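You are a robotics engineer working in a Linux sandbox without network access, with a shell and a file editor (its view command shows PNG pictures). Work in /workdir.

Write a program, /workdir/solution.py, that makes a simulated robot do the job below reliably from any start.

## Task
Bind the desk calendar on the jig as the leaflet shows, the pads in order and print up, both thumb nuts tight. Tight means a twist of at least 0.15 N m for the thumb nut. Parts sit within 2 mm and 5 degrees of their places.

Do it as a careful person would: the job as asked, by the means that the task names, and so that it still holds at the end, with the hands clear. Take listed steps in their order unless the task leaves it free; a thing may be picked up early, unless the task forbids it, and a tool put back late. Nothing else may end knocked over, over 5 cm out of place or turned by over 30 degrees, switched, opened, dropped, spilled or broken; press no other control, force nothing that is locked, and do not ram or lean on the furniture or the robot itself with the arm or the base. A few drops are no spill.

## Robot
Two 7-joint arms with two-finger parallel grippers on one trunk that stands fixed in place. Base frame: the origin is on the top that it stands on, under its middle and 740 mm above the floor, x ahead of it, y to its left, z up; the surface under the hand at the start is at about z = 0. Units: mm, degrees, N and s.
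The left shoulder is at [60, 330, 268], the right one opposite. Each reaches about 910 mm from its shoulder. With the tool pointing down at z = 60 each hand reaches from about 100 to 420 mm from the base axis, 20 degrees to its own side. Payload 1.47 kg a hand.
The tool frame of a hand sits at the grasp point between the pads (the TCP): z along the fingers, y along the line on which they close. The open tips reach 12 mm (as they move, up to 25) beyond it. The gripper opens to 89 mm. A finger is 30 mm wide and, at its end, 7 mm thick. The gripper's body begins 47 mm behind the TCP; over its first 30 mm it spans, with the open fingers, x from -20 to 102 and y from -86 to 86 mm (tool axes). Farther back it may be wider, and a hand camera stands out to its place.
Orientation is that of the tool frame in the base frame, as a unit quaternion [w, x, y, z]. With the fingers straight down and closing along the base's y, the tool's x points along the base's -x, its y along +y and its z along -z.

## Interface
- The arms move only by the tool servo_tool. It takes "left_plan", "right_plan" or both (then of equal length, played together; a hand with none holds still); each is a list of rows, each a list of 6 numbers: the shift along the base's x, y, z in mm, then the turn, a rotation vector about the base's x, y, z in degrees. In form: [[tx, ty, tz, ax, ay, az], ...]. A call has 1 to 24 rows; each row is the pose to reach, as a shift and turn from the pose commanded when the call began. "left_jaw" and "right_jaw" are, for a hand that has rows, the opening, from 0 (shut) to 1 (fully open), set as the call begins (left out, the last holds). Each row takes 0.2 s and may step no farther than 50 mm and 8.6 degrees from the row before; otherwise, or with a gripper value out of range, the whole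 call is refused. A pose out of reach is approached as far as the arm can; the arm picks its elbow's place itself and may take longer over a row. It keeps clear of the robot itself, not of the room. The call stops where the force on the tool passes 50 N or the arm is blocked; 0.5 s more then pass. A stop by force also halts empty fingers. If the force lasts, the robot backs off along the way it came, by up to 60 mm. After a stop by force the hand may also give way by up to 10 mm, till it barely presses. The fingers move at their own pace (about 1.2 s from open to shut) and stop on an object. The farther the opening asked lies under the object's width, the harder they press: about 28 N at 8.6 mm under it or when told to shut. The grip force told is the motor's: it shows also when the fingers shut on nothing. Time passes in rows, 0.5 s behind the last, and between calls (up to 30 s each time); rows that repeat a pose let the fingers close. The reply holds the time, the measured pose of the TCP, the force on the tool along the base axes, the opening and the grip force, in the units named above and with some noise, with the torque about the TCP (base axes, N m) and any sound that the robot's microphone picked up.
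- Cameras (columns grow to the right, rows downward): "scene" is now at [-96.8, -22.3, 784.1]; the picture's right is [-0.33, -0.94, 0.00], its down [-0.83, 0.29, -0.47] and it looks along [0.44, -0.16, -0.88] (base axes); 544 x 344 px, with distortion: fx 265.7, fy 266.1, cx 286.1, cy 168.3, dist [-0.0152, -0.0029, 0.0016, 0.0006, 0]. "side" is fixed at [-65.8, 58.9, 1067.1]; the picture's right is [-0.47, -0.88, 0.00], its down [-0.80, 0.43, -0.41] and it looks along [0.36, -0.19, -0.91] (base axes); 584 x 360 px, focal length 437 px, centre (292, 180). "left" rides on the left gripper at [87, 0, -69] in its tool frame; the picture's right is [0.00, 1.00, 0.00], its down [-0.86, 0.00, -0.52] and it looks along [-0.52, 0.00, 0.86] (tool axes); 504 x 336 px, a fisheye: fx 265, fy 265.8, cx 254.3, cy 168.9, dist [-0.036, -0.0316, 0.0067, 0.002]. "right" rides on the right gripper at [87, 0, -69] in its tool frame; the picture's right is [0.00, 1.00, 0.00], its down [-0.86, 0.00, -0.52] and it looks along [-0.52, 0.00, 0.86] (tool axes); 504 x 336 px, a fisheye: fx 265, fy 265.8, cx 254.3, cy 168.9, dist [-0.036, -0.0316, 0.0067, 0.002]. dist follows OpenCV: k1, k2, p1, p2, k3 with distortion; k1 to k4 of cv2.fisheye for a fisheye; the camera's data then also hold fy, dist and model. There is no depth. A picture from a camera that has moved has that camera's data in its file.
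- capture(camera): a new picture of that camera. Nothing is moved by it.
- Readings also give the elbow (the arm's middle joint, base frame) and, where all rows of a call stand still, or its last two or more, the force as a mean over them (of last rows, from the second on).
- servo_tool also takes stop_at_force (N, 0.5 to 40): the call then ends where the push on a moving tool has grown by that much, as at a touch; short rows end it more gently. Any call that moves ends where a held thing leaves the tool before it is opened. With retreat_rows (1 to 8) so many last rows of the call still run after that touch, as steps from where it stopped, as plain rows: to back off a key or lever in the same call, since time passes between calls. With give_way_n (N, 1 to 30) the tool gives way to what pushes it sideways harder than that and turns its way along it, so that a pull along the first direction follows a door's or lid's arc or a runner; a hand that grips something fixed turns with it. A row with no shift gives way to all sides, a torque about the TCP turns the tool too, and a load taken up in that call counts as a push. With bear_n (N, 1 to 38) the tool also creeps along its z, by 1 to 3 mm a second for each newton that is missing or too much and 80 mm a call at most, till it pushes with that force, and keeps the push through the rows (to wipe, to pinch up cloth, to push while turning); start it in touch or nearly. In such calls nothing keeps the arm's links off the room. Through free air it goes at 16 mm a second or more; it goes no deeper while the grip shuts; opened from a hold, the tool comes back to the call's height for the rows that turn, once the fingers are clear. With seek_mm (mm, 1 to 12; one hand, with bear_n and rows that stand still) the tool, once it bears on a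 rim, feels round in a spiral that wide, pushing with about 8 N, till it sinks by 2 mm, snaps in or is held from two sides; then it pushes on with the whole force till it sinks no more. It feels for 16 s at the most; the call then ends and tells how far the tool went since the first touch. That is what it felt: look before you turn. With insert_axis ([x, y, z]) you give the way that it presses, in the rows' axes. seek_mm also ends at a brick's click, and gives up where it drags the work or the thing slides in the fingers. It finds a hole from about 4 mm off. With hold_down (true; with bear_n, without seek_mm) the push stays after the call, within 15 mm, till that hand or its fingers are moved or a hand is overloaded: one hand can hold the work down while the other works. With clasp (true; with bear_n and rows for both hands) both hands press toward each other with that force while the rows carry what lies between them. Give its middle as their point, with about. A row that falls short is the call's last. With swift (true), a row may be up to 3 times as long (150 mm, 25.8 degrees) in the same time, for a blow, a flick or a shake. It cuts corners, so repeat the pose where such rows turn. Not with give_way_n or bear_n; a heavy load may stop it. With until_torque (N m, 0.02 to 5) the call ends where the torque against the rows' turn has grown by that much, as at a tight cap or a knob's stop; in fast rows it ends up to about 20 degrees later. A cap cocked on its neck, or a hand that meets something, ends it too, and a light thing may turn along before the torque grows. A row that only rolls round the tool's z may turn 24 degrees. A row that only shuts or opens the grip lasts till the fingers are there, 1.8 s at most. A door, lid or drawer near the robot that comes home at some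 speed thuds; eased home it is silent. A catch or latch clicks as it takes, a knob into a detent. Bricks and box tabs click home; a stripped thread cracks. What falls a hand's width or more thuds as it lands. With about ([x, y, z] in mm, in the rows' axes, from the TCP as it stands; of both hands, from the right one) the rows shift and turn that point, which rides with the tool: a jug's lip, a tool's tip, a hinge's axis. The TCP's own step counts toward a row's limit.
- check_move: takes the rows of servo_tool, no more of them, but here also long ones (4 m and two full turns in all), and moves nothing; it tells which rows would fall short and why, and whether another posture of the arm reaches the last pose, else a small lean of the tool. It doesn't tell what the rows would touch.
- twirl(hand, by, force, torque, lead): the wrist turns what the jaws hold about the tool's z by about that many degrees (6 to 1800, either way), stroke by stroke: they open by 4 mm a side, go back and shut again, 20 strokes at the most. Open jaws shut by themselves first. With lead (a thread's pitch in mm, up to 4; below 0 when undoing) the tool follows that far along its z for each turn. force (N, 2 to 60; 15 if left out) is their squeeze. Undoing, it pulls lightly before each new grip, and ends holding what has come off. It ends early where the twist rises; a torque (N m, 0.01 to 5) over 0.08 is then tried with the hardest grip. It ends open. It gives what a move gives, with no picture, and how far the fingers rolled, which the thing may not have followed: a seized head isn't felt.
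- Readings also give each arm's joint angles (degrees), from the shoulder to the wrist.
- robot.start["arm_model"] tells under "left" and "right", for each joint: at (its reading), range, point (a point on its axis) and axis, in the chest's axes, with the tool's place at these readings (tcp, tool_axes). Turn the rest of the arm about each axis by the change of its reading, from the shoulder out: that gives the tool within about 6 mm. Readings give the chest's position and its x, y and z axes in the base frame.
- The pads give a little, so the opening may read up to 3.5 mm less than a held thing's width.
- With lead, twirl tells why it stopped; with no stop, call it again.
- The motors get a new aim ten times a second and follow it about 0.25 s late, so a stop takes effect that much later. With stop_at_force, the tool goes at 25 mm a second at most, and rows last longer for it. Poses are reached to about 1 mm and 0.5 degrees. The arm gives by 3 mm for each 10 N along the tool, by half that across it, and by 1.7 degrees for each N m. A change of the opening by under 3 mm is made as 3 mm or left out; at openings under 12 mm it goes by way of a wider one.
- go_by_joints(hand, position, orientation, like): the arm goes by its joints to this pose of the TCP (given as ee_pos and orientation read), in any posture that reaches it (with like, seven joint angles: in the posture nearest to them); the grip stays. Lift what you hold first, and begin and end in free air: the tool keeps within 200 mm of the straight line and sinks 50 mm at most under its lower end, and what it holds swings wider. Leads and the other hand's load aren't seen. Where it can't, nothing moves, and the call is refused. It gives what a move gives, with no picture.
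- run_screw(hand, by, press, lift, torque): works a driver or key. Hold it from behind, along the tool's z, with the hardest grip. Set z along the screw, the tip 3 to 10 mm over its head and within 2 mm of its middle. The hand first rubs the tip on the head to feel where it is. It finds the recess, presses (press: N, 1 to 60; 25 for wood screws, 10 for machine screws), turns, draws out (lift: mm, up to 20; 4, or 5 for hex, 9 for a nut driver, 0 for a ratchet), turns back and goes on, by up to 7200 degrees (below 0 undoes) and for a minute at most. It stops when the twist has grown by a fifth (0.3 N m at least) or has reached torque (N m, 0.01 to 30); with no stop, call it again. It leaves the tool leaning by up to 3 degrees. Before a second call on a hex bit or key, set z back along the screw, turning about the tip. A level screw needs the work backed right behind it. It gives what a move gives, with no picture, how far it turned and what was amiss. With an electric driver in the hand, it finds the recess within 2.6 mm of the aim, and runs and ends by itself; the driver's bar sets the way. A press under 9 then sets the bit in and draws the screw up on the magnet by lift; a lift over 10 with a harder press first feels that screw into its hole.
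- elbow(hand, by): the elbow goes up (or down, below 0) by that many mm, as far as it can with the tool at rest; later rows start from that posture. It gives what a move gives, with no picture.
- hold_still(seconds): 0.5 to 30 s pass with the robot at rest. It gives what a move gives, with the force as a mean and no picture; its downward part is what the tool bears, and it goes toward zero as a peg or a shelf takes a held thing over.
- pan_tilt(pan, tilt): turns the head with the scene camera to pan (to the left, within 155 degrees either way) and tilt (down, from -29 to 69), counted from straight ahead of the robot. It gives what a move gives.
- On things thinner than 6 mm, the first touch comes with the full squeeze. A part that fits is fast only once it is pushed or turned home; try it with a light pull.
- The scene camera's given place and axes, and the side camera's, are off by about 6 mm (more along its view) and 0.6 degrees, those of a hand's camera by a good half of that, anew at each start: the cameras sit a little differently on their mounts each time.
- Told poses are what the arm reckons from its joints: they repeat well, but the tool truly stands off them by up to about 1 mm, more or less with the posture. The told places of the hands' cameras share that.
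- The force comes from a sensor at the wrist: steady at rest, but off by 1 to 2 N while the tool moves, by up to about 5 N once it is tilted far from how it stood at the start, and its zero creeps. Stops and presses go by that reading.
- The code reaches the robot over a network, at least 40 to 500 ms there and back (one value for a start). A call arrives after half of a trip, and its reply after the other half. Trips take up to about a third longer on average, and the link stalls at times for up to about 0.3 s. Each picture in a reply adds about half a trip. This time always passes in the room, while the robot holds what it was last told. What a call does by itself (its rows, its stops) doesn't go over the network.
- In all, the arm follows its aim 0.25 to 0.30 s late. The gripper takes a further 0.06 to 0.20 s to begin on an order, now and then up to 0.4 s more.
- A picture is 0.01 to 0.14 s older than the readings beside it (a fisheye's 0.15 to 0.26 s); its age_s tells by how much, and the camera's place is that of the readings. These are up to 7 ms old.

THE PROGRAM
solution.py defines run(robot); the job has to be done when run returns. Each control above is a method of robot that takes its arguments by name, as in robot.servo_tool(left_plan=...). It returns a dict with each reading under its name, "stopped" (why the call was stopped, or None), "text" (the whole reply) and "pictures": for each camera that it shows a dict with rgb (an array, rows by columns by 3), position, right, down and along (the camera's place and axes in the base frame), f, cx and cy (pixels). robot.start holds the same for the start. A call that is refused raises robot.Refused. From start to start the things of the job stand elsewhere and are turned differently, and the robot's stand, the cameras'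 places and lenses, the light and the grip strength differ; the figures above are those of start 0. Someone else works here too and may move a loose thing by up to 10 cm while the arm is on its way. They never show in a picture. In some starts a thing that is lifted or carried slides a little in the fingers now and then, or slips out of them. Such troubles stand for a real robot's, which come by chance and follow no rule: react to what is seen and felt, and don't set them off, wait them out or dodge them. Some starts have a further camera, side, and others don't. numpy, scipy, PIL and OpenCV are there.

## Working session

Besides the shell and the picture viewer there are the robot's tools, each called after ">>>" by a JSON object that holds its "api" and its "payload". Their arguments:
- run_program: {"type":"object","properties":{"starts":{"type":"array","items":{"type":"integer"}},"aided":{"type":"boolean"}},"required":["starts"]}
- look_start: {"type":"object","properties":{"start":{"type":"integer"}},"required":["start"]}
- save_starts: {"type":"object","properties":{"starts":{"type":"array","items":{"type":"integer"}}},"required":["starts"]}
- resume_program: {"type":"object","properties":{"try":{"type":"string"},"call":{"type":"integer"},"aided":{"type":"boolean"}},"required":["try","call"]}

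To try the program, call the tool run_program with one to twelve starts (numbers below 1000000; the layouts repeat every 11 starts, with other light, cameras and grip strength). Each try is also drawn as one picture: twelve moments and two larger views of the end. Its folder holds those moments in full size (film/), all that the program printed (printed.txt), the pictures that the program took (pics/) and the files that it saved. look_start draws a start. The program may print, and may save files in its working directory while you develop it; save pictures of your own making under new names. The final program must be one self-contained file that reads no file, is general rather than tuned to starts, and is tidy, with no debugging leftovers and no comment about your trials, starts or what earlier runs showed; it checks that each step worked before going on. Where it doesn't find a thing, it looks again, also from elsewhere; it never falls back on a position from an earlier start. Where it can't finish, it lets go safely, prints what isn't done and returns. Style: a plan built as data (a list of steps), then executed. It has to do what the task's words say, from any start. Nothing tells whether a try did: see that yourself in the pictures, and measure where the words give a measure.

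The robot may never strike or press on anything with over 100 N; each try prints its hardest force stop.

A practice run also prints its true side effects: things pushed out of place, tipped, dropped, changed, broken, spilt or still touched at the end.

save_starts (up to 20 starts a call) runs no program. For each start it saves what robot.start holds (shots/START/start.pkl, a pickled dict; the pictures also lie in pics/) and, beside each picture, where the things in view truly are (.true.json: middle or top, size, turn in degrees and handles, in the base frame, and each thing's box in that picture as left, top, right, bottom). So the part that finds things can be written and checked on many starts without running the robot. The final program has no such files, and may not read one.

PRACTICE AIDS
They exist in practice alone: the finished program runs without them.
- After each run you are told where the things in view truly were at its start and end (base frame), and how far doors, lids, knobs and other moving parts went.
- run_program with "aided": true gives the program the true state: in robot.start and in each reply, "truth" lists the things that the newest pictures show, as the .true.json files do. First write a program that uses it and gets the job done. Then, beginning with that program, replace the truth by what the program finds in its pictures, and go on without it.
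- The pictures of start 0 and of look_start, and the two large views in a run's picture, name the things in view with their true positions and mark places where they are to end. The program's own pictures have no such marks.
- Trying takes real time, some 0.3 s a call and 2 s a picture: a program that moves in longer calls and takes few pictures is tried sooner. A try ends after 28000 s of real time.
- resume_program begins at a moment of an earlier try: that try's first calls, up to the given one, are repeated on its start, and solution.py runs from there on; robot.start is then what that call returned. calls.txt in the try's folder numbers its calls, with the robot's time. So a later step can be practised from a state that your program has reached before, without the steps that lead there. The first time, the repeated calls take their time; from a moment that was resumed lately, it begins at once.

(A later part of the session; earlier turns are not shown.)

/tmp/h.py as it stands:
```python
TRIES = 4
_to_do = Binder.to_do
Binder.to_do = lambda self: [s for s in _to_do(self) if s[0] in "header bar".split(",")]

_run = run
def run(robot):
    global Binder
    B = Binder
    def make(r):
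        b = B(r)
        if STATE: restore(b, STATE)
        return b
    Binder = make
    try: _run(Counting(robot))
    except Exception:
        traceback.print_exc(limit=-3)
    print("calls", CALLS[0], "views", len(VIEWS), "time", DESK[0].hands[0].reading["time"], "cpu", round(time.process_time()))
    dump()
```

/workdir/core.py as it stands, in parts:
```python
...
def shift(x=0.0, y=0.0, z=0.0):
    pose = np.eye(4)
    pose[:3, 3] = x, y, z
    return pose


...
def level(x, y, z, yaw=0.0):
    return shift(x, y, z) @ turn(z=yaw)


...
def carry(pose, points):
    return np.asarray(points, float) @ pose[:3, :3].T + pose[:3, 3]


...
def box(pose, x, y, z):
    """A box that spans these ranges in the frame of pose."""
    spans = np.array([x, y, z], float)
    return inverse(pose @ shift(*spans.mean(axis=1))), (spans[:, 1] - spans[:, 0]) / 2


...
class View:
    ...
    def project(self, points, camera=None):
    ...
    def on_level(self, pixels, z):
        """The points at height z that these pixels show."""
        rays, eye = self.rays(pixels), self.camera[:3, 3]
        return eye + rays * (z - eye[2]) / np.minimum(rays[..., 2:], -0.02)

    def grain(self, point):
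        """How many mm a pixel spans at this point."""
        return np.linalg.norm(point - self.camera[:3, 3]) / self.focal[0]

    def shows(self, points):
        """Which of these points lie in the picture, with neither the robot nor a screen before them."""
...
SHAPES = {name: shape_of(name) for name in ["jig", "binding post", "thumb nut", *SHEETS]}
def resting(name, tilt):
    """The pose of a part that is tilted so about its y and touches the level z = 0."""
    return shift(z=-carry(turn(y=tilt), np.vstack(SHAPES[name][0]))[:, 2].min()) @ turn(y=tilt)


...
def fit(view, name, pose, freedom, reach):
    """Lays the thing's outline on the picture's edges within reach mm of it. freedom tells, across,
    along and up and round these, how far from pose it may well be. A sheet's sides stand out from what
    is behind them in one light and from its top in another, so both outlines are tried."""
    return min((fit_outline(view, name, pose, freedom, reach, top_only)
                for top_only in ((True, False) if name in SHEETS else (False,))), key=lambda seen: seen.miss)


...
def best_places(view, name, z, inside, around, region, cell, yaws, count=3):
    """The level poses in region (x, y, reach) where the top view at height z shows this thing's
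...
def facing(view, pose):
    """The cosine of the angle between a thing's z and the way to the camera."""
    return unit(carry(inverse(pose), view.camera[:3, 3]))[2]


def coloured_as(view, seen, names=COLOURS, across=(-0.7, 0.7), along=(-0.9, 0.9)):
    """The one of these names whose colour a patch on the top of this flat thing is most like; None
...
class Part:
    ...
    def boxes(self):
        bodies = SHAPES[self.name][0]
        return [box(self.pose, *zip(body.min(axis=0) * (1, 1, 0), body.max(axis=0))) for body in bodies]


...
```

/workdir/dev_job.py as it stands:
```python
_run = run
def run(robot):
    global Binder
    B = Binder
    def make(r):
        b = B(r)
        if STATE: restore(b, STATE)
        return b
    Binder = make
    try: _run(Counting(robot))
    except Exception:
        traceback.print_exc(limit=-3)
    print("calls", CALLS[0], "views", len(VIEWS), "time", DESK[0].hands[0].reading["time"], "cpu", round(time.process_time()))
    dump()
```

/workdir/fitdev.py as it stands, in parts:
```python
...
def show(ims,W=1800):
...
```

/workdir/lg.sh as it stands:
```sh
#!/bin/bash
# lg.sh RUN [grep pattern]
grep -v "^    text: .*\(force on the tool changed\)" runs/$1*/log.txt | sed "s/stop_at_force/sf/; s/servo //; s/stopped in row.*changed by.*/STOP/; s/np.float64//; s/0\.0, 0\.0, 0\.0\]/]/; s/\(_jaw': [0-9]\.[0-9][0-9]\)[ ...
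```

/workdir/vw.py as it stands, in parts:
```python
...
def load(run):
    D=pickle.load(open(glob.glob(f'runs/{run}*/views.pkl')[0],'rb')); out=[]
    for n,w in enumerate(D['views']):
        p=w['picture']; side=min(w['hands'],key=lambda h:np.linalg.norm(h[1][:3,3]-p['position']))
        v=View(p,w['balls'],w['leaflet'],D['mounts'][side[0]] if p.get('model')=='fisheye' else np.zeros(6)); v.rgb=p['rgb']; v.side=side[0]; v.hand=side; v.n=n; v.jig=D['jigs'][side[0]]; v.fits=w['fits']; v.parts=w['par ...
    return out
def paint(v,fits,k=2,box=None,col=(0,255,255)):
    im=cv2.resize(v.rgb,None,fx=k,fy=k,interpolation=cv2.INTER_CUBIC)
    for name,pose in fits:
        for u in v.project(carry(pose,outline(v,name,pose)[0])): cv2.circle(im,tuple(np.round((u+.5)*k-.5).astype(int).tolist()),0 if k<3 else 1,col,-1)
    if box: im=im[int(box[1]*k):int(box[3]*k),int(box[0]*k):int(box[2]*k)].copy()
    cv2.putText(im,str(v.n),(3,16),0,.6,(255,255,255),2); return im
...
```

```bash
cd /workdir && ./lg.sh 029 "seen|choose|TROUBLE|fit|=====|bear_n" 150 | head -60
```

```text
    seen header bar (276.8 -122.7 -0.0 | 0.0 0.0 -178.7) grain 1.27 sup 0.93
===== 0 ('bind', 'header bar', None) call 508 cpu 194 wall 1368
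    choose header bar (276.8 -122.7 -0.0 | 0.0 0.0 -178.7) None
    choose header bar (276.8 -122.7 -0.0 | 0.0 0.0 -178.7) None
===== 1 ('drag',) call 508 cpu 195 wall 1369
    fit locate header bar (274.3 -126.0 -0.1 | -0.0 -0.0 178.8) d [-2.49 -3.35 -0.06  0.03  0.02 -2.49] shown 1.00 sup 0.31 open 0.32 miss 1.15
!!! TROUBLE the header bar is no longer where it was
===== 2 ('bind', 'header bar', None) call 515 cpu 199 wall 1388
    fit in_seat header bar (247.7 -123.5 59.0 | 1.6 -0.3 0.9) d [-2.32  1.56 -1.05  1.65 -0.24  1.02] shown 1.00 sup 0.54 open 0.62 miss 0.76
    fit in_seat header bar (251.5 -124.4 58.8 | -0.4 -1.4 -0.5) d [ 1.46  0.67 -1.24 -0.39 -1.42 -0.4 ] shown 1.00 sup 0.44 open 0.45 miss 0.96
    seen header bar (335.8 158.6 57.3 | 0.0 0.0 108.7) grain 1.38 sup 0.98
    choose header bar (335.8 158.6 57.3 | 0.0 0.0 108.7) ('left', (1.0), '(335.8 158.6 79.9 | 0.0 0.0 -161.3)', [-30.0, -28.0, 0.0, 143.0, -0.0, 65.0,
    fit locate header bar (336.3 156.7 57.3 | -0.1 0.0 108.0) d [ 0.53 -1.91 -0.06  0.03 -0.08 -0.73] shown 0.68 sup 0.05 open 0.19 miss 1.39
!!! TROUBLE the header bar is no longer where it was
===== 3 ('bind', 'header bar', None) call 531 cpu 225 wall 1453
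    seen header bar (277.2 -121.2 0.0 | 0.0 0.0 1.1) grain 1.36 sup 0.87
    choose header bar (277.2 -121.2 0.0 | 0.0 0.0 1.1) None
    choose header bar (277.2 -121.2 0.0 | 0.0 0.0 1.1) None
===== 4 ('drag',) call 613 cpu 288 wall 1715
    fit locate header bar (273.1 -121.4 -0.2 | 0.1 -0.3 1.3) d [-4.12 -0.22 -0.24  0.1  -0.3   0.22] shown 1.00 sup 0.91 open 0.38 miss 0.45
!!! TROUBLE the header bar is no longer where it was
===== 5 ('bind', 'header bar', None) call 620 cpu 295 wall 1737
    fit in_seat header bar (251.7 -124.8 60.8 | 0.1 -1.3 0.1) d [ 1.73  0.23  0.81  0.14 -1.28  0.24] shown 1.00 sup 0.43 open 0.54 miss 0.91
    fit in_seat header bar (249.0 -124.9 57.6 | -1.3 -0.0 2.5) d [-0.95  0.19 -2.42 -1.27 -0.07  2.55] shown 0.84 sup 0.24 open 0.50 miss 1.14
    seen header bar (252.7 -208.6 60.0 | 0.0 0.0 -96.4) grain 1.37 sup 0.94
    choose header bar (252.7 -208.6 60.0 | 0.0 0.0 -96.4) ('right', (0.76), '(280.2 -211.7 84.3 | 0.0 -10.0 173.6)', [-10.0, -28.0, 0.0, 143.0, -0.0, 
    fit locate header bar (250.3 -212.7 60.0 | 0.1 0.0 -91.5) d [-2.45 -4.06  0.01  0.01 -0.09  4.95] shown 1.00 sup 0.25 open 0.21 miss 1.22
!!! TROUBLE the header bar is no longer where it was
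!!! TROUBLE a step failed 4 times
```

```bash
cd /workdir && cat > t38.py <<'P'
from vw import *
V=load('029'); name='header bar'; ims=[]
for v in V[:14]:
    tr=[level(273,-123,0,1+w)@shift(-4.5)@resting(name,90) for w in (0,180)]
    tr=max(tr,key=lambda p:facing(v,p))
    if v.shows(carry(tr,np.vstack(SHAPES[name][0]))).mean()<.7 or v.grain(tr[:3,3])>1.5: continue
    d=types=None
    v.screens=[box(v.jig,(-26,26),(-85,85),(0,30))]+[b for n,p,s in v.parts if s for b in Part(n,p).boxes()]
    s=fit(v,name,tr,(3,3,1,0,3,2),3.0)
    P=best_places(v,name,9,lambda u,w:(np.abs(u)<=9)&(np.abs(w)<=75),lambda u,w:(np.abs(u)<=19)&(np.abs(w)<=85),(*v.on_level([v.centre-(0,40)],0)[0,:2],280),3.0,np.arange(-90,90,4))
    print(v.n,'facing %.2f g%.2f shown %.2f sup %.2f open %.2f miss %.2f'%(facing(v,s.pose),s.grain,s.shown,s.support,s.openings,s.miss),coloured_as(v,s),[(round(float(a),2),p[:2,3].round().tolist()) for a,p in P])
    c=v.project([273,-123,9]); b=(max(0,c[0]-110),max(0,c[1]-110)); b=(min(b[0],284),min(b[1],116))
    ims.append(paint(v,[(name,s.pose)],1.75,(b[0],b[1],b[0]+220,b[1]+220)))
show(ims[:8],1560)
P
python3 t38.py
```

```text
0 facing 0.03 g1.07 shown 1.00 sup 0.99 open 1.00 miss 0.22 header bar [(0.37, [275.0, -102.0]), (0.35, [272.0, -72.0]), (0.34, [164.0, -228.0])]
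1 facing 0.26 g0.86 shown 1.00 sup 0.79 open 0.92 miss 0.45 header bar [(0.58, [272.0, -125.0]), (0.48, [272.0, -95.0]), (0.45, [329.0, -323.0])]
2 facing 0.03 g1.24 shown 0.30 sup 0.97 open 1.00 miss 0.10 header bar [(0.34, [271.0, -111.0]), (0.33, [121.0, 150.0]), (0.31, [157.0, 141.0])]
3 facing 0.03 g1.23 shown 1.00 sup 0.77 open 0.88 miss 0.42 header bar [(0.43, [271.0, -112.0]), (0.41, [268.0, -82.0]), (0.37, [265.0, -142.0])]
6 facing 0.43 g1.01 shown 0.00 sup 0.00 open 0.00 miss 1.00 green cover [(0.42, [208.0, -422.0]), (0.34, [238.0, -425.0]), (0.33, [229.0, -311.0])]
12 facing 0.47 g1.41 shown 1.00 sup 0.96 open 0.50 miss 0.34 header bar [(0.53, [274.0, -125.0]), (0.45, [274.0, -95.0]), (0.45, [253.0, -149.0])]
```

View /tmp/m.png

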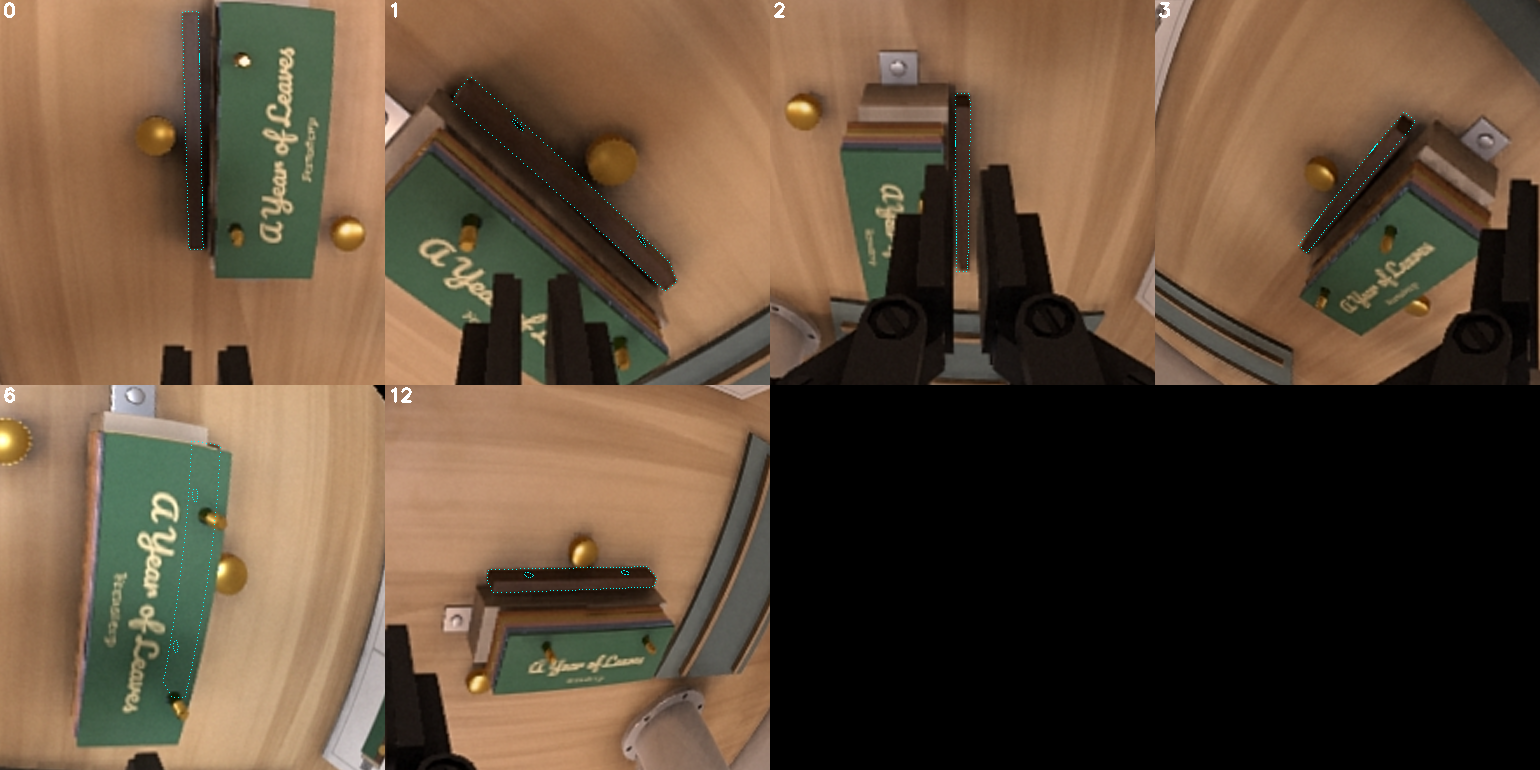

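```bash
cd /workdir && ls && wc -l src/*.py && cat build.sh dev.sh only.sh
```

```text
build.sh
camlib.py
core.py
dev.sh
dev_drop.py
dev_job.py
dev_nut.py
dev_nut2.py
dev_probe.py
dev_steps.py
dev_stress.py
dev_survey.py
dev_thread.py
dev_topple.py
devcommon.py
devlib.py
emu.py
exp.py
fitdev.py
g1.py
g2.py
g3.py
kin.py
lg.sh
montage.py
off.py
only.sh
out.sh
pics
runs
shots
solution.py
src
src_018
start0
stress.sh
sub.py
t1.py
t10.py
t11.py
t12.py
t13.py
t14.py
t15.py
t16.py
t17.py
t18.py
t19.py
t2.py
t20.py
t21.py
t22.py
t23.py
t24.py
t25.py
t26.py
t27.py
t28.py
t29.py
t3.py
t30.py
t31.py
t32.py
t33.py
t34.py
t35.py
t36.py
t37.py
t38.py
t4.py
t5.py
t6.py
t7.py
t8.py
t9.py
tile.py
vw.py
  161 src/1_base.py
  175 src/2_arm.py
  133 src/3_view.py
  423 src/4_find.py
  195 src/5_hand.py
  188 src/6_space.py
  205 src/7a_grips.py
  246 src/7b_look.py
  243 src/8_job.py
   13 src/9_run.py
 1982 total
#!/bin/bash
cd /workdir
cat src/[1-9]*.py > core.py
if [ "$1" = final ]; then cp core.py solution.py; else cat core.py ${1:-dev.py} > solution.py; fi
python3 -c "import ast;ast.parse(open('/workdir/solution.py').read())"
#!/bin/bash
# dev.sh HOOK [RUN STATE]: builds solution.py with the hook, from a saved state if given
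cd /workdir
cat devcommon.py > /tmp/hook.py
if [ -n "$2" ]; then python3 - "$2" "$3" >> /tmp/hook.py <<'P'
import pickle,sys,base64,glob
d=glob.glob('runs/'+sys.argv[1]+'*')[0]; label,S=pickle.load(open(d+'/states.pkl','rb'))[int(sys.argv[2])]
print('STATE = pickle.loads(base64.b64decode(%r))'%base64.b64encode(pickle.dumps(S))); print(d,label,'call',S['calls'],file=sys.stderr)
P
fi
cat $1 >> /tmp/hook.py; ./build.sh /tmp/hook.py
#!/bin/bash
# only.sh "names" RUN STATE [extra python]
cat > /tmp/h.py <<Q
TRIES = 4
_to_do = Binder.to_do
Binder.to_do = lambda self: [s for s in _to_do(self) if s[0] in "$1".split(",")]
$4
Q
cat dev_job.py >> /tmp/h.py; ./dev.sh /tmp/h.py $2 $3
```

```bash
cd /workdir && cat src/1_base.py src/2_arm.py src/3_view.py
```

```text
"""Binds the desk calendar on the jig, as its leaflet shows.

Both hand cameras are calibrated on the jig, the desk is searched for the parts, and the
steps of PLAN are then carried out one by one. Units are mm, degrees, N and N m. A pose is a
4 x 4 matrix; a part's own frame lies in the middle of its underside.
"""
import copy
import itertools
import re
from dataclasses import dataclass

import cv2
import numpy as np
from scipy.optimize import least_squares
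from scipy.spatial.transform import Rotation

# The leaflet's steps: the part, and for posts and nuts the pocket of the jig that it goes to.
PLAN = [
    ("binding post", 0),
    ("binding post", 1),
    ("back board", None),
    ("orange pad", None),
    ("yellow pad", None),
    ("pink pad", None),
    ("blue pad", None),
    ("green cover", None),
    ("header bar", None),
    ("thumb nut", 0),
    ("thumb nut", 1),
]


@dataclass(frozen=True)
class Sheet:
    """A flat part with two holes. Its y runs along it, its x toward the holes."""
    size: tuple
    hole_x: float


CARD, PAD = Sheet((56, 150, 3), 18), Sheet((56, 150, 6), 18)
SHEETS = {"back board": CARD, "orange pad": PAD, "yellow pad": PAD, "pink pad": PAD, "blue pad": PAD,
          "green cover": CARD, "header bar": Sheet((18, 150, 9), 0)}
# The brass parts, with the tilts at which each can rest on a level top.
BRASS = {"binding post": (0, 96), "thumb nut": (0, 90, 180)}
# For brass that rests at each tilt, the grips that let it be turned toward upright: how far along
# the part the fingertips lie, how high, and how the tool leans.
RIGHTING = {
    90: [(-15.5, 1.5, -10), (-16.5, 5.0, 0), (-15.0, 0.5, -20)],
    96: [(-21.5, -0.5, -25), (-21.5, -0.5, -20), (-21.0, -0.5, -30)],
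    180: [(0.5, 0.0, -14), (0.5, 0.0, -20)],
}
# Colours as the logarithms of red over green, of blue over green and of green, less the wood's.
COLOURS = {
    "back board": (0.05, -0.03, -0.2),
    "orange pad": (0.17, -0.145, -0.15),
    "yellow pad": (-0.085, -0.2, 0.17),
    "pink pad": (0.02, 0.255, 0.05),
    "blue pad": (-0.37, 0.475, -0.1),
    "green cover": (-0.535, 0.01, -0.35),
    "header bar": (0.095, 0.035, -0.7),
    "jig": (-0.1, 0.15, 0.2),
    "leaflet": (-0.22, 0.25, 0.35),
}
HOLE_Y, HOLE_RADIUS = 45.0, 3.6
JIG_SIZE = (52.0, 170.0, 30.0)
POCKET_X, POCKET_SIDE, POCKET_DEPTH = 14.0, 15.0, 4.0
POST_LENGTH, POST_RADIUS, POST_HEAD, POST_HEAD_HEIGHT = 50.0, 3.0, 14.0, 3.0
NUT_RADIUS, NUT_HEIGHT, COLLAR_RADIUS, COLLAR_HEIGHT = 11.4, 14.0, 7.0, 5.0
RAIL_HEIGHT, DESK_BEGINS = 17.0, 40.0
LEAFLET_WIDTH, LEAFLET_HEIGHT, LEAFLET_LEAN = 420.0, 306.0, 30.0
FULL_OPENING, FINGER_WIDTH = 89.0, 30.0
TCP_IN_CAMERA, CAMERA_IN_TOOL = (0.0, 38.2, 104.4), (87.0, 0.0, -69.0)
TIGHT, TIGHTENING_TORQUE, THREAD_PITCH = 0.15, 0.25, 1.0
TRAVEL_HEIGHT, DRAG = 150.0, 55.0
LEAST_EASE = 0.1
SQUARE, MOST_LEAN = 5.0, 62.0
TRIES = 10
POCKET_YS = (HOLE_Y, -HOLE_Y)
POST_TOP = JIG_SIZE[2] - POCKET_DEPTH + POST_LENGTH
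SYMMETRY = {"binding post": 90.0, "thumb nut": 1e-6, "header bar": 180.0}
EDGE = 0.05
WOOD = (0.25, -0.29)
COLOUR_SPREAD = (0.09, 0.11, 0.5)
SHADE_TINT = (0.115, -0.115, 0.0)


class Trouble(Exception):
    """Something that was tried did not work; it may be tried again."""


class Refusal(Trouble):
    """The robot would not carry out a call."""


# ---------------------------------------------------------------- poses

def shift(x=0.0, y=0.0, z=0.0):
    pose = np.eye(4)
    pose[:3, 3] = x, y, z
    return pose


def turn(x=0.0, y=0.0, z=0.0):
    """The turn by a rotation vector."""
    pose = np.eye(4)
    pose[:3, :3] = cv2.Rodrigues(np.radians([x, y, z], dtype=float))[0]
    return pose


def level(x, y, z, yaw=0.0):
    return shift(x, y, z) @ turn(z=yaw)


def at_height(pose, z):
    return shift(z=z - pose[2, 3]) @ pose


def inverse(pose):
    return np.linalg.inv(pose)


def carry(pose, points):
    return np.asarray(points, float) @ pose[:3, :3].T + pose[:3, 3]


def difference(start, goal):
    """The shift and the rotation vector, along the base axes, that lead from start to goal."""
    rotation = Rotation.from_matrix(goal[:3, :3] @ start[:3, :3].T)
    return np.r_[goal[:3, 3] - start[:3, 3], rotation.as_rotvec(degrees=True)]


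def nudged(pose, step):
    """The pose after a step as difference gives it."""
    moved = turn(*step[3:]) @ pose
    moved[:3, 3] = pose[:3, 3] + step[:3]
    return moved


def yaw_of(pose):
    return np.degrees(np.arctan2(-pose[0, 1], pose[1, 1]))


def tilt_of(pose):
    return np.degrees(np.arccos(np.clip(pose[2, 2], -1, 1)))


def wrapped(angle, period=360.0):
    return (angle + period / 2) % period - period / 2


def apart(a, b):
    """How far apart two poses are, seen from above."""
    return float(np.hypot(*(a[:2, 3] - b[:2, 3])))


def unit(vectors):
    return vectors / (np.linalg.norm(vectors, axis=-1, keepdims=True) + 1e-9)


DOWN = turn(y=180)


# ---------------------------------------------------------------- the robot's shape

# Balls round the upright arm: link, then forward, outward and up from the shoulder, and radius.
ARM_BALLS = np.array([
    (0, 0, 0, -250, 60), (0, 0, 0, -195, 50), (0, 0, 0, -140, 50),
    (1, 0, 0, -70, 50), (1, 0, -10, 0, 52),
    (2, 0, -72, 0, 50), (2, 0, -62, 60, 46), (2, 0, -35, 120, 46), (2, 0, 0, 175, 48),
    (3, 0, 0, 235, 48), (3, 45, 0, 290, 50), (3, 52, 45, 293, 48),
    (4, 52, 78, 293, 46), (4, 15, 90, 330, 32), (4, -25, 76, 368, 46), (4, -25, 38, 368, 46),
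    (4, -25, 0, 368, 48), (4, -25, 0, 420, 46), (4, -25, 0, 470, 46),
    (5, -25, 8, 505, 42), (5, -25, 52, 545, 30), (5, -25, 76, 590, 26), (5, -25, 58, 635, 44),
    (6, -25, 0, 635, 46), (6, -101, 0, 600, 43), (6, -101, 0, 645, 43), (6, -101, 0, 700, 43),
], float)
# Balls round the gripper's body and its camera, in the tool frame.
PALM_BALLS = np.array([
    (0, 0, -140, 40), (0, 18, -110, 36), (0, -18, -110, 36), (0, 0, -67, 20), (0, 25, -67, 20),
    (0, -25, -67, 20), (-34, 0, -98, 26), (85, 0, -68, 24), (66, 0, -100, 16), (48, 0, -125, 16),
], float)
# Balls round one finger: across it, outward from its pad, back from its tip, and radius.
FINGER_BALLS = np.array(
    [(x, r, back, r) for x in (-12, -4, 4, 12) for back, r in ((3, 3.5), (10, 4), (18, 4.5), (26, 5))]
    + [(x, out, back, r) for x in (-8, 8) for out, back, r in ((9, 36, 9), (13, 47, 11), (28, 61, 14))],
    float)
# Balls round the mast between the arms, and round the neck and the head that it bears.
MAST_BALLS = np.array([(30, 0, 10, 42)] + [(0, 0, z, 42) for z in range(0, 330, 40)], float)
HEAD_BALLS = np.array([(-60, 0, z, 60) for z in range(360, 900, 70)], float)


def tip_depth(opening):
    """How far the fingertips reach beyond the TCP; they close along an arc."""
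    return float(np.sqrt(55.5 ** 2 - ((opening - 17) / 2) ** 2) - 30.4)


def gripper_balls(opening):
    x, out, back, radius = FINGER_BALLS.T
    fingers = [np.c_[x, side * (opening / 2 + out), tip_depth(opening) - back, radius] for side in (1, -1)]
    return np.vstack([PALM_BALLS] + fingers)


class Arm:
    """One arm's kinematics, from the model that the robot tells."""

    def __init__(self, side, start):
        model = start["arm_model"][side]
        self.outward = 1.0 if side == "left" else -1.0
        self.limits = np.array(model["range"], float)
        self.points = np.array(model["point"], float) + start["chest position"]
        self.axes = unit(np.array(model["axis"], float))
        self.tool = shift(*np.add(model["tcp"], start["chest position"]))
        self.tool[:3, :3] = Rotation.from_matrix(np.array(model["tool_axes"]).T).as_matrix()
        upright = self.links(-np.array(model["at"], float))[0]
        self.points, self.axes = self.joint_lines(upright)
        self.tool = upright[7] @ self.tool
        self.shoulder = self.points[0]

    def links(self, postures):
        """For each posture, how the base and the seven links have moved from upright."""
        angles = np.radians(np.atleast_2d(postures))[:, :, None, None]
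        cross = np.cross(np.eye(3), self.axes[:, None])
        joints = np.tile(np.eye(4), (len(angles), 7, 1, 1))
        joints[..., :3, :3] += np.sin(angles) * cross + (1 - np.cos(angles)) * (cross @ cross)
        joints[..., :3, 3] = self.points - np.einsum("njab,jb->nja", joints[..., :3, :3], self.points)
        links = np.tile(np.eye(4), (len(angles), 8, 1, 1))
        for j in range(7):
            links[:, j + 1] = links[:, j] @ joints[:, j]
        return links

    def joint_lines(self, links):
        rotations = links[:7, :3, :3]
        points = np.einsum("jab,jb->ja", rotations, self.points) + links[:7, :3, 3]
        return points, np.einsum("jab,jb->ja", rotations, self.axes)

    def tool_at(self, posture):
        return self.links(posture)[0, 7] @ self.tool

    def solve(self, goal, swivel=0.0):
        """The elbow-up posture that reaches goal with the third joint at swivel, or None."""
        reach = goal[:3, 3] - self.shoulder
        bearing = -self.outward * np.degrees(np.arctan2(reach[1], reach[0]))
        bend = np.interp(np.hypot(*reach[:2]), (200, 450, 650, 750), (175, 130, 75, 45))
        lean = 0.6 * (145 - bend)
        posture = np.array([bearing - swivel, lean * np.cos(np.radians(swivel)), swivel, bend, 0,
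                            180 - lean - bend, 0])
        seen = self.tool_at(posture)
        roll = np.degrees(np.arctan2(goal[:3, 0] @ seen[:3, 1], goal[:3, 0] @ seen[:3, 0]))
        posture[6] = -self.outward * roll
        posture = self.follow(posture, goal, (0, 1, 3, 4, 5, 6))
        if posture is not None:
            posture[6] = wrapped(posture[6])
        return posture

    def follow(self, posture, goal, joints=range(7)):
        """Where the least motion of these joints takes the arm to reach goal, or None."""
        posture, joints = np.array(posture, float), list(joints)
        for _ in range(30):
            links = self.links(posture)[0]
            tool = links[7] @ self.tool
            error = difference(tool, goal)
            if np.abs(error).max() < 0.02:
                return posture
            points, axes = self.joint_lines(links)
            jacobian = np.c_[np.cross(axes, tool[:3, 3] - points) / 300, axes].T[:, joints]
            error[:3] = np.degrees(error[:3] / 300)
            step = jacobian.T @ np.linalg.solve(jacobian @ jacobian.T + 1e-4 * np.eye(6), error)
            posture[joints] += step * min(1.0, 20 / np.abs(step).max())
        return None

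    def through(self, posture, poses):
        """The postures that rows through these poses lead to, or None if one is out of reach."""
        postures = []
        for pose in poses:
            posture = self.follow(posture, pose)
            if posture is None:
                return None
            postures.append(posture)
        return postures

    def comfort(self, posture):
        """Degrees left to the nearest joint limit, to a straight elbow or to a straight wrist."""
        room = np.minimum(posture - self.limits[:, 0], self.limits[:, 1] - posture)
        room[3] = min(3 * room[3], posture[3] - 35)
        room[5] = min(room[5], posture[5] - 5)
        room[6] -= 8
        return float(room.min())

    def balls(self, postures, opening, load=None):
        """Centres (posture, ball, xyz) and radii: the arm's, then the gripper's, then its load's."""
        links = self.links(postures)
        own = links[:, ARM_BALLS[:, 0].astype(int)]
        upright = self.shoulder + ARM_BALLS[:, 1:4] * (1, self.outward, 1)
        arm = np.einsum("nkab,kb->nka", own[..., :3, :3], upright) + own[..., :3, 3]
        rest = gripper_balls(opening) if load is None else np.vstack([gripper_balls(opening), load])
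        tools = links[:, 7] @ self.tool
        hand = np.einsum("nab,kb->nka", tools[:, :3, :3], rest[:, :3]) + tools[:, None, :3, 3]
        return np.concatenate([arm, hand], axis=1), np.r_[ARM_BALLS[:, 4], rest[:, 3]]


def box(pose, x, y, z):
    """A box that spans these ranges in the frame of pose."""
    spans = np.array([x, y, z], float)
    return inverse(pose @ shift(*spans.mean(axis=1))), (spans[:, 1] - spans[:, 0]) / 2


def top_of(thing):
    into, half = thing
    return inverse(into)[2, 3] + np.abs(into[:3, 2]) @ half


def gap_to_boxes(centres, radii, boxes):
    into, half = (np.array(column)[:, None] for column in zip(*boxes))
    outside = np.abs(centres @ into[..., :3, :3].swapaxes(-1, -2) + into[..., None, :3, 3]) - half[:, None]
    distance = np.linalg.norm(np.maximum(outside, 0), axis=-1) + np.minimum(outside.max(axis=-1), 0)
    return (distance - radii).min()


def gap_between(centres, radii, other_centres, other_radii):
    distance = np.linalg.norm(centres[..., :, None, :] - other_centres[..., None, :, :], axis=-1)
    return (distance - radii[:, None] - other_radii).min()


def room_boxes(jig):
    """The walls and the shelves round the desk that the jig is bolted to."""
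    wide, high = (-2000, 2000), (-100, 2000)
    return [
        box(jig, wide, (645, 900), high),
        box(jig, wide, (-800, -505), high),
        box(jig, (405, 700), wide, high),
        box(jig, (235, 700), wide, (530, 2000)),
        box(jig @ shift(235, 0, 530) @ turn(y=35), (0, 400), wide, (0, 100)),
    ]


def leaflet_box(leaflet):
    return box(leaflet @ turn(y=LEAFLET_LEAN), (0, 130), (-LEAFLET_WIDTH / 2, LEAFLET_WIDTH / 2), (0, LEAFLET_HEIGHT))


# ---------------------------------------------------------------- pictures

class View:
    """One picture with its camera. mount corrects the camera's told place, in its own axes."""

    def __init__(self, picture, robot_balls, leaflet=None, mount=(0.0,) * 6):
        axes = np.array([picture["right"], picture["down"], picture["along"]]).T
        self.told = shift(*picture["position"])
        self.told[:3, :3] = Rotation.from_matrix(axes).as_matrix()
        self.camera = self.told @ small_motion(mount)
        self.focal = np.array([picture["f"], picture.get("fy", picture["f"])])
        self.centre = np.array([picture["cx"], picture["cy"]])
        self.fisheye = picture.get("model") == "fisheye"
        self.lens = np.array(picture.get("dist", np.zeros(5)), float)
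        self.screens = []   # boxes that hide what is behind them
        height, width = picture["rgb"].shape[:2]
        pixels = np.stack(np.meshgrid(np.arange(1.5, width, 4), np.arange(1.5, height, 4)), axis=-1)
        rays = self.rays(pixels)
        free = self.free_of(rays, *robot_balls)
        if leaflet is not None:
            free &= self.beside(rays, leaflet)
        if self.fisheye:
            free &= np.linalg.norm(pixels - self.centre, axis=-1) < 0.98 * self.focal[0]
        self.free = cv2.resize(np.float32(free), (width, height), interpolation=cv2.INTER_NEAREST)
        tone = np.log(np.float32(picture["rgb"]) + 6)
        colour = np.dstack([tone[..., 0] - tone[..., 1], tone[..., 2] - tone[..., 1], tone[..., 1]])
        coarse = cv2.resize(colour, free.shape[::-1], interpolation=cv2.INTER_AREA)
        self.colour = colour - np.float32(wood_among(coarse[free & (rays[..., 2] < -0.5)]))
        self.balanced = np.exp(self.colour[..., 2:] + np.insert(self.colour[..., :2], 1, 0, axis=-1))
        self.brass = self.balanced @ np.float32([0.5, 0.5, -1])

    def free_of(self, rays, centres, radii):
        """Which rays pass all these balls."""
        offsets = centres - self.camera[:3, 3]
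        distances = np.linalg.norm(offsets, axis=1)
        ahead = distances > radii + 10
        grazing = np.sqrt(1 - (radii[ahead] / distances[ahead]) ** 2)
        hit = (rays @ unit(offsets[ahead]).T > grazing).any(axis=-1)
        return cv2.dilate(np.uint8(hit), np.ones((3, 3))) == 0

    def beside(self, rays, leaflet):
        """Which rays miss the leaflet, whose drawings look like the parts."""
        into = inverse(leaflet @ turn(y=LEAFLET_LEAN))
        eye, rays = carry(into, self.camera[:3, 3]), rays @ into[:3, :3].T
        depth = -eye[0] / np.where(rays[..., 0] == 0, 1e-9, rays[..., 0])
        across, up = eye[1] + depth * rays[..., 1], eye[2] + depth * rays[..., 2]
        return (depth < 0) | (np.abs(across) > LEAFLET_WIDTH / 2) | (up < 10) | (up > LEAFLET_HEIGHT)

    def project(self, points, camera=None):
        seen = carry(inverse(self.camera if camera is None else camera), points)
        x, y, z = seen[..., 0], seen[..., 1], seen[..., 2]
        if self.fisheye:
            radius = np.hypot(x, y) + 1e-9
            angle = np.minimum(np.arctan2(radius, z), 1.3)
            scale = angle * np.polyval([*self.lens[::-1], 1], angle ** 2) / radius
            x, y = x * scale, y * scale
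        else:
            k1, k2, p1, p2, k3 = self.lens
            x, y = x / np.maximum(z, 1), y / np.maximum(z, 1)
            r2 = np.minimum(x * x + y * y, 4)
            scale = np.polyval([k3, k2, k1, 1], r2)
            x, y = (x * scale + 2 * p1 * x * y + p2 * (r2 + 2 * x * x),
                    y * scale + 2 * p2 * x * y + p1 * (r2 + 2 * y * y))
        return np.stack([x, y], axis=-1) * self.focal + self.centre

    def rays(self, pixels):
        plain = ((np.asarray(pixels, float) - self.centre) / self.focal).reshape(-1, 1, 2)
        undistort = cv2.fisheye.undistortPoints if self.fisheye else cv2.undistortPoints
        straight = undistort(plain, np.eye(3), self.lens).reshape(np.shape(pixels))
        return unit(np.insert(straight, 2, 1.0, axis=-1)) @ self.camera[:3, :3].T

    def on_level(self, pixels, z):
        """The points at height z that these pixels show."""
        rays, eye = self.rays(pixels), self.camera[:3, 3]
        return eye + rays * (z - eye[2]) / np.minimum(rays[..., 2:], -0.02)

    def grain(self, point):
        """How many mm a pixel spans at this point."""
        return np.linalg.norm(point - self.camera[:3, 3]) / self.focal[0]

    def shows(self, points):
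        """Which of these points lie in the picture, with neither the robot nor a screen before them."""
        shown = sample(self.free, self.project(points)) > 0.5
        for into, half in self.screens:
            eye = carry(into, self.camera[:3, 3])
            faces = (np.outer((-1, 1), half + (2, 2, -1))[:, None] - eye) / (carry(into, points) - eye + 1e-9)
            shown &= faces.min(axis=0).max(axis=1) > np.minimum(faces.max(axis=0).min(axis=1), 1)
        return shown

    def has_room_at(self, point):
        """Whether this point lies above the desk and within no screen."""
        return point[2] > 0 and all(np.any(np.abs(carry(into, point)) > half) for into, half in self.screens)

    def floors_at(self, point, margin):
        """The heights of the screens' tops that come within margin of this point, seen from above."""
        return {round(top_of((into, half))) for into, half in self.screens
                if into[2, 2] > 0.999 and np.all(np.abs(carry(into, point)[:2]) < half[:2] + margin)}

    def likeness(self, name):
        """For each pixel, from 0 to 1, how much it has this thing's colour. Walnut has the desk's
        hue, but in any shade it is darker and bluer."""
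        offset = colour_offset(self.colour, name)
        if name == "header bar":
            return np.exp(-0.1 * offset[..., 0] ** 4) * np.clip(self.colour @ np.float32([0, 1.6, -0.8]), 0, 1)
        return np.exp(-0.5 * (offset ** 2).sum(axis=-1))


def colour_offset(colours, name):
    """How far these colours lie from the thing's, in spreads. In the shade all things look warmer."""
    offset = colours - np.float32(COLOURS[name])
    return (offset + offset[..., 2:] * np.float32(SHADE_TINT)) / np.float32(COLOUR_SPREAD)


def small_motion(step):
    return shift(*step[:3]) @ turn(*step[3:])


def sample(image, pixels, order=cv2.INTER_LINEAR):
    """The image's values at these pixels; zero outside it."""
    places = np.float32(pixels).reshape(len(pixels), -1, 2)
    return cv2.remap(image, places, None, order).reshape(pixels.shape[:-1] + image.shape[2:])


def wood_among(colours):
    """The colour of the desk's wood: the commonest one near that of wood in white light."""
    wood = np.array([*WOOD, 5.0])
    for width in (0.16, 0.1, 0.07, 0.05):
        near = colours[np.linalg.norm(colours[:, :2] - wood[:2], axis=1) < width]
        if len(near) > 50:
            wood = np.median(near, axis=0)
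    return wood
```

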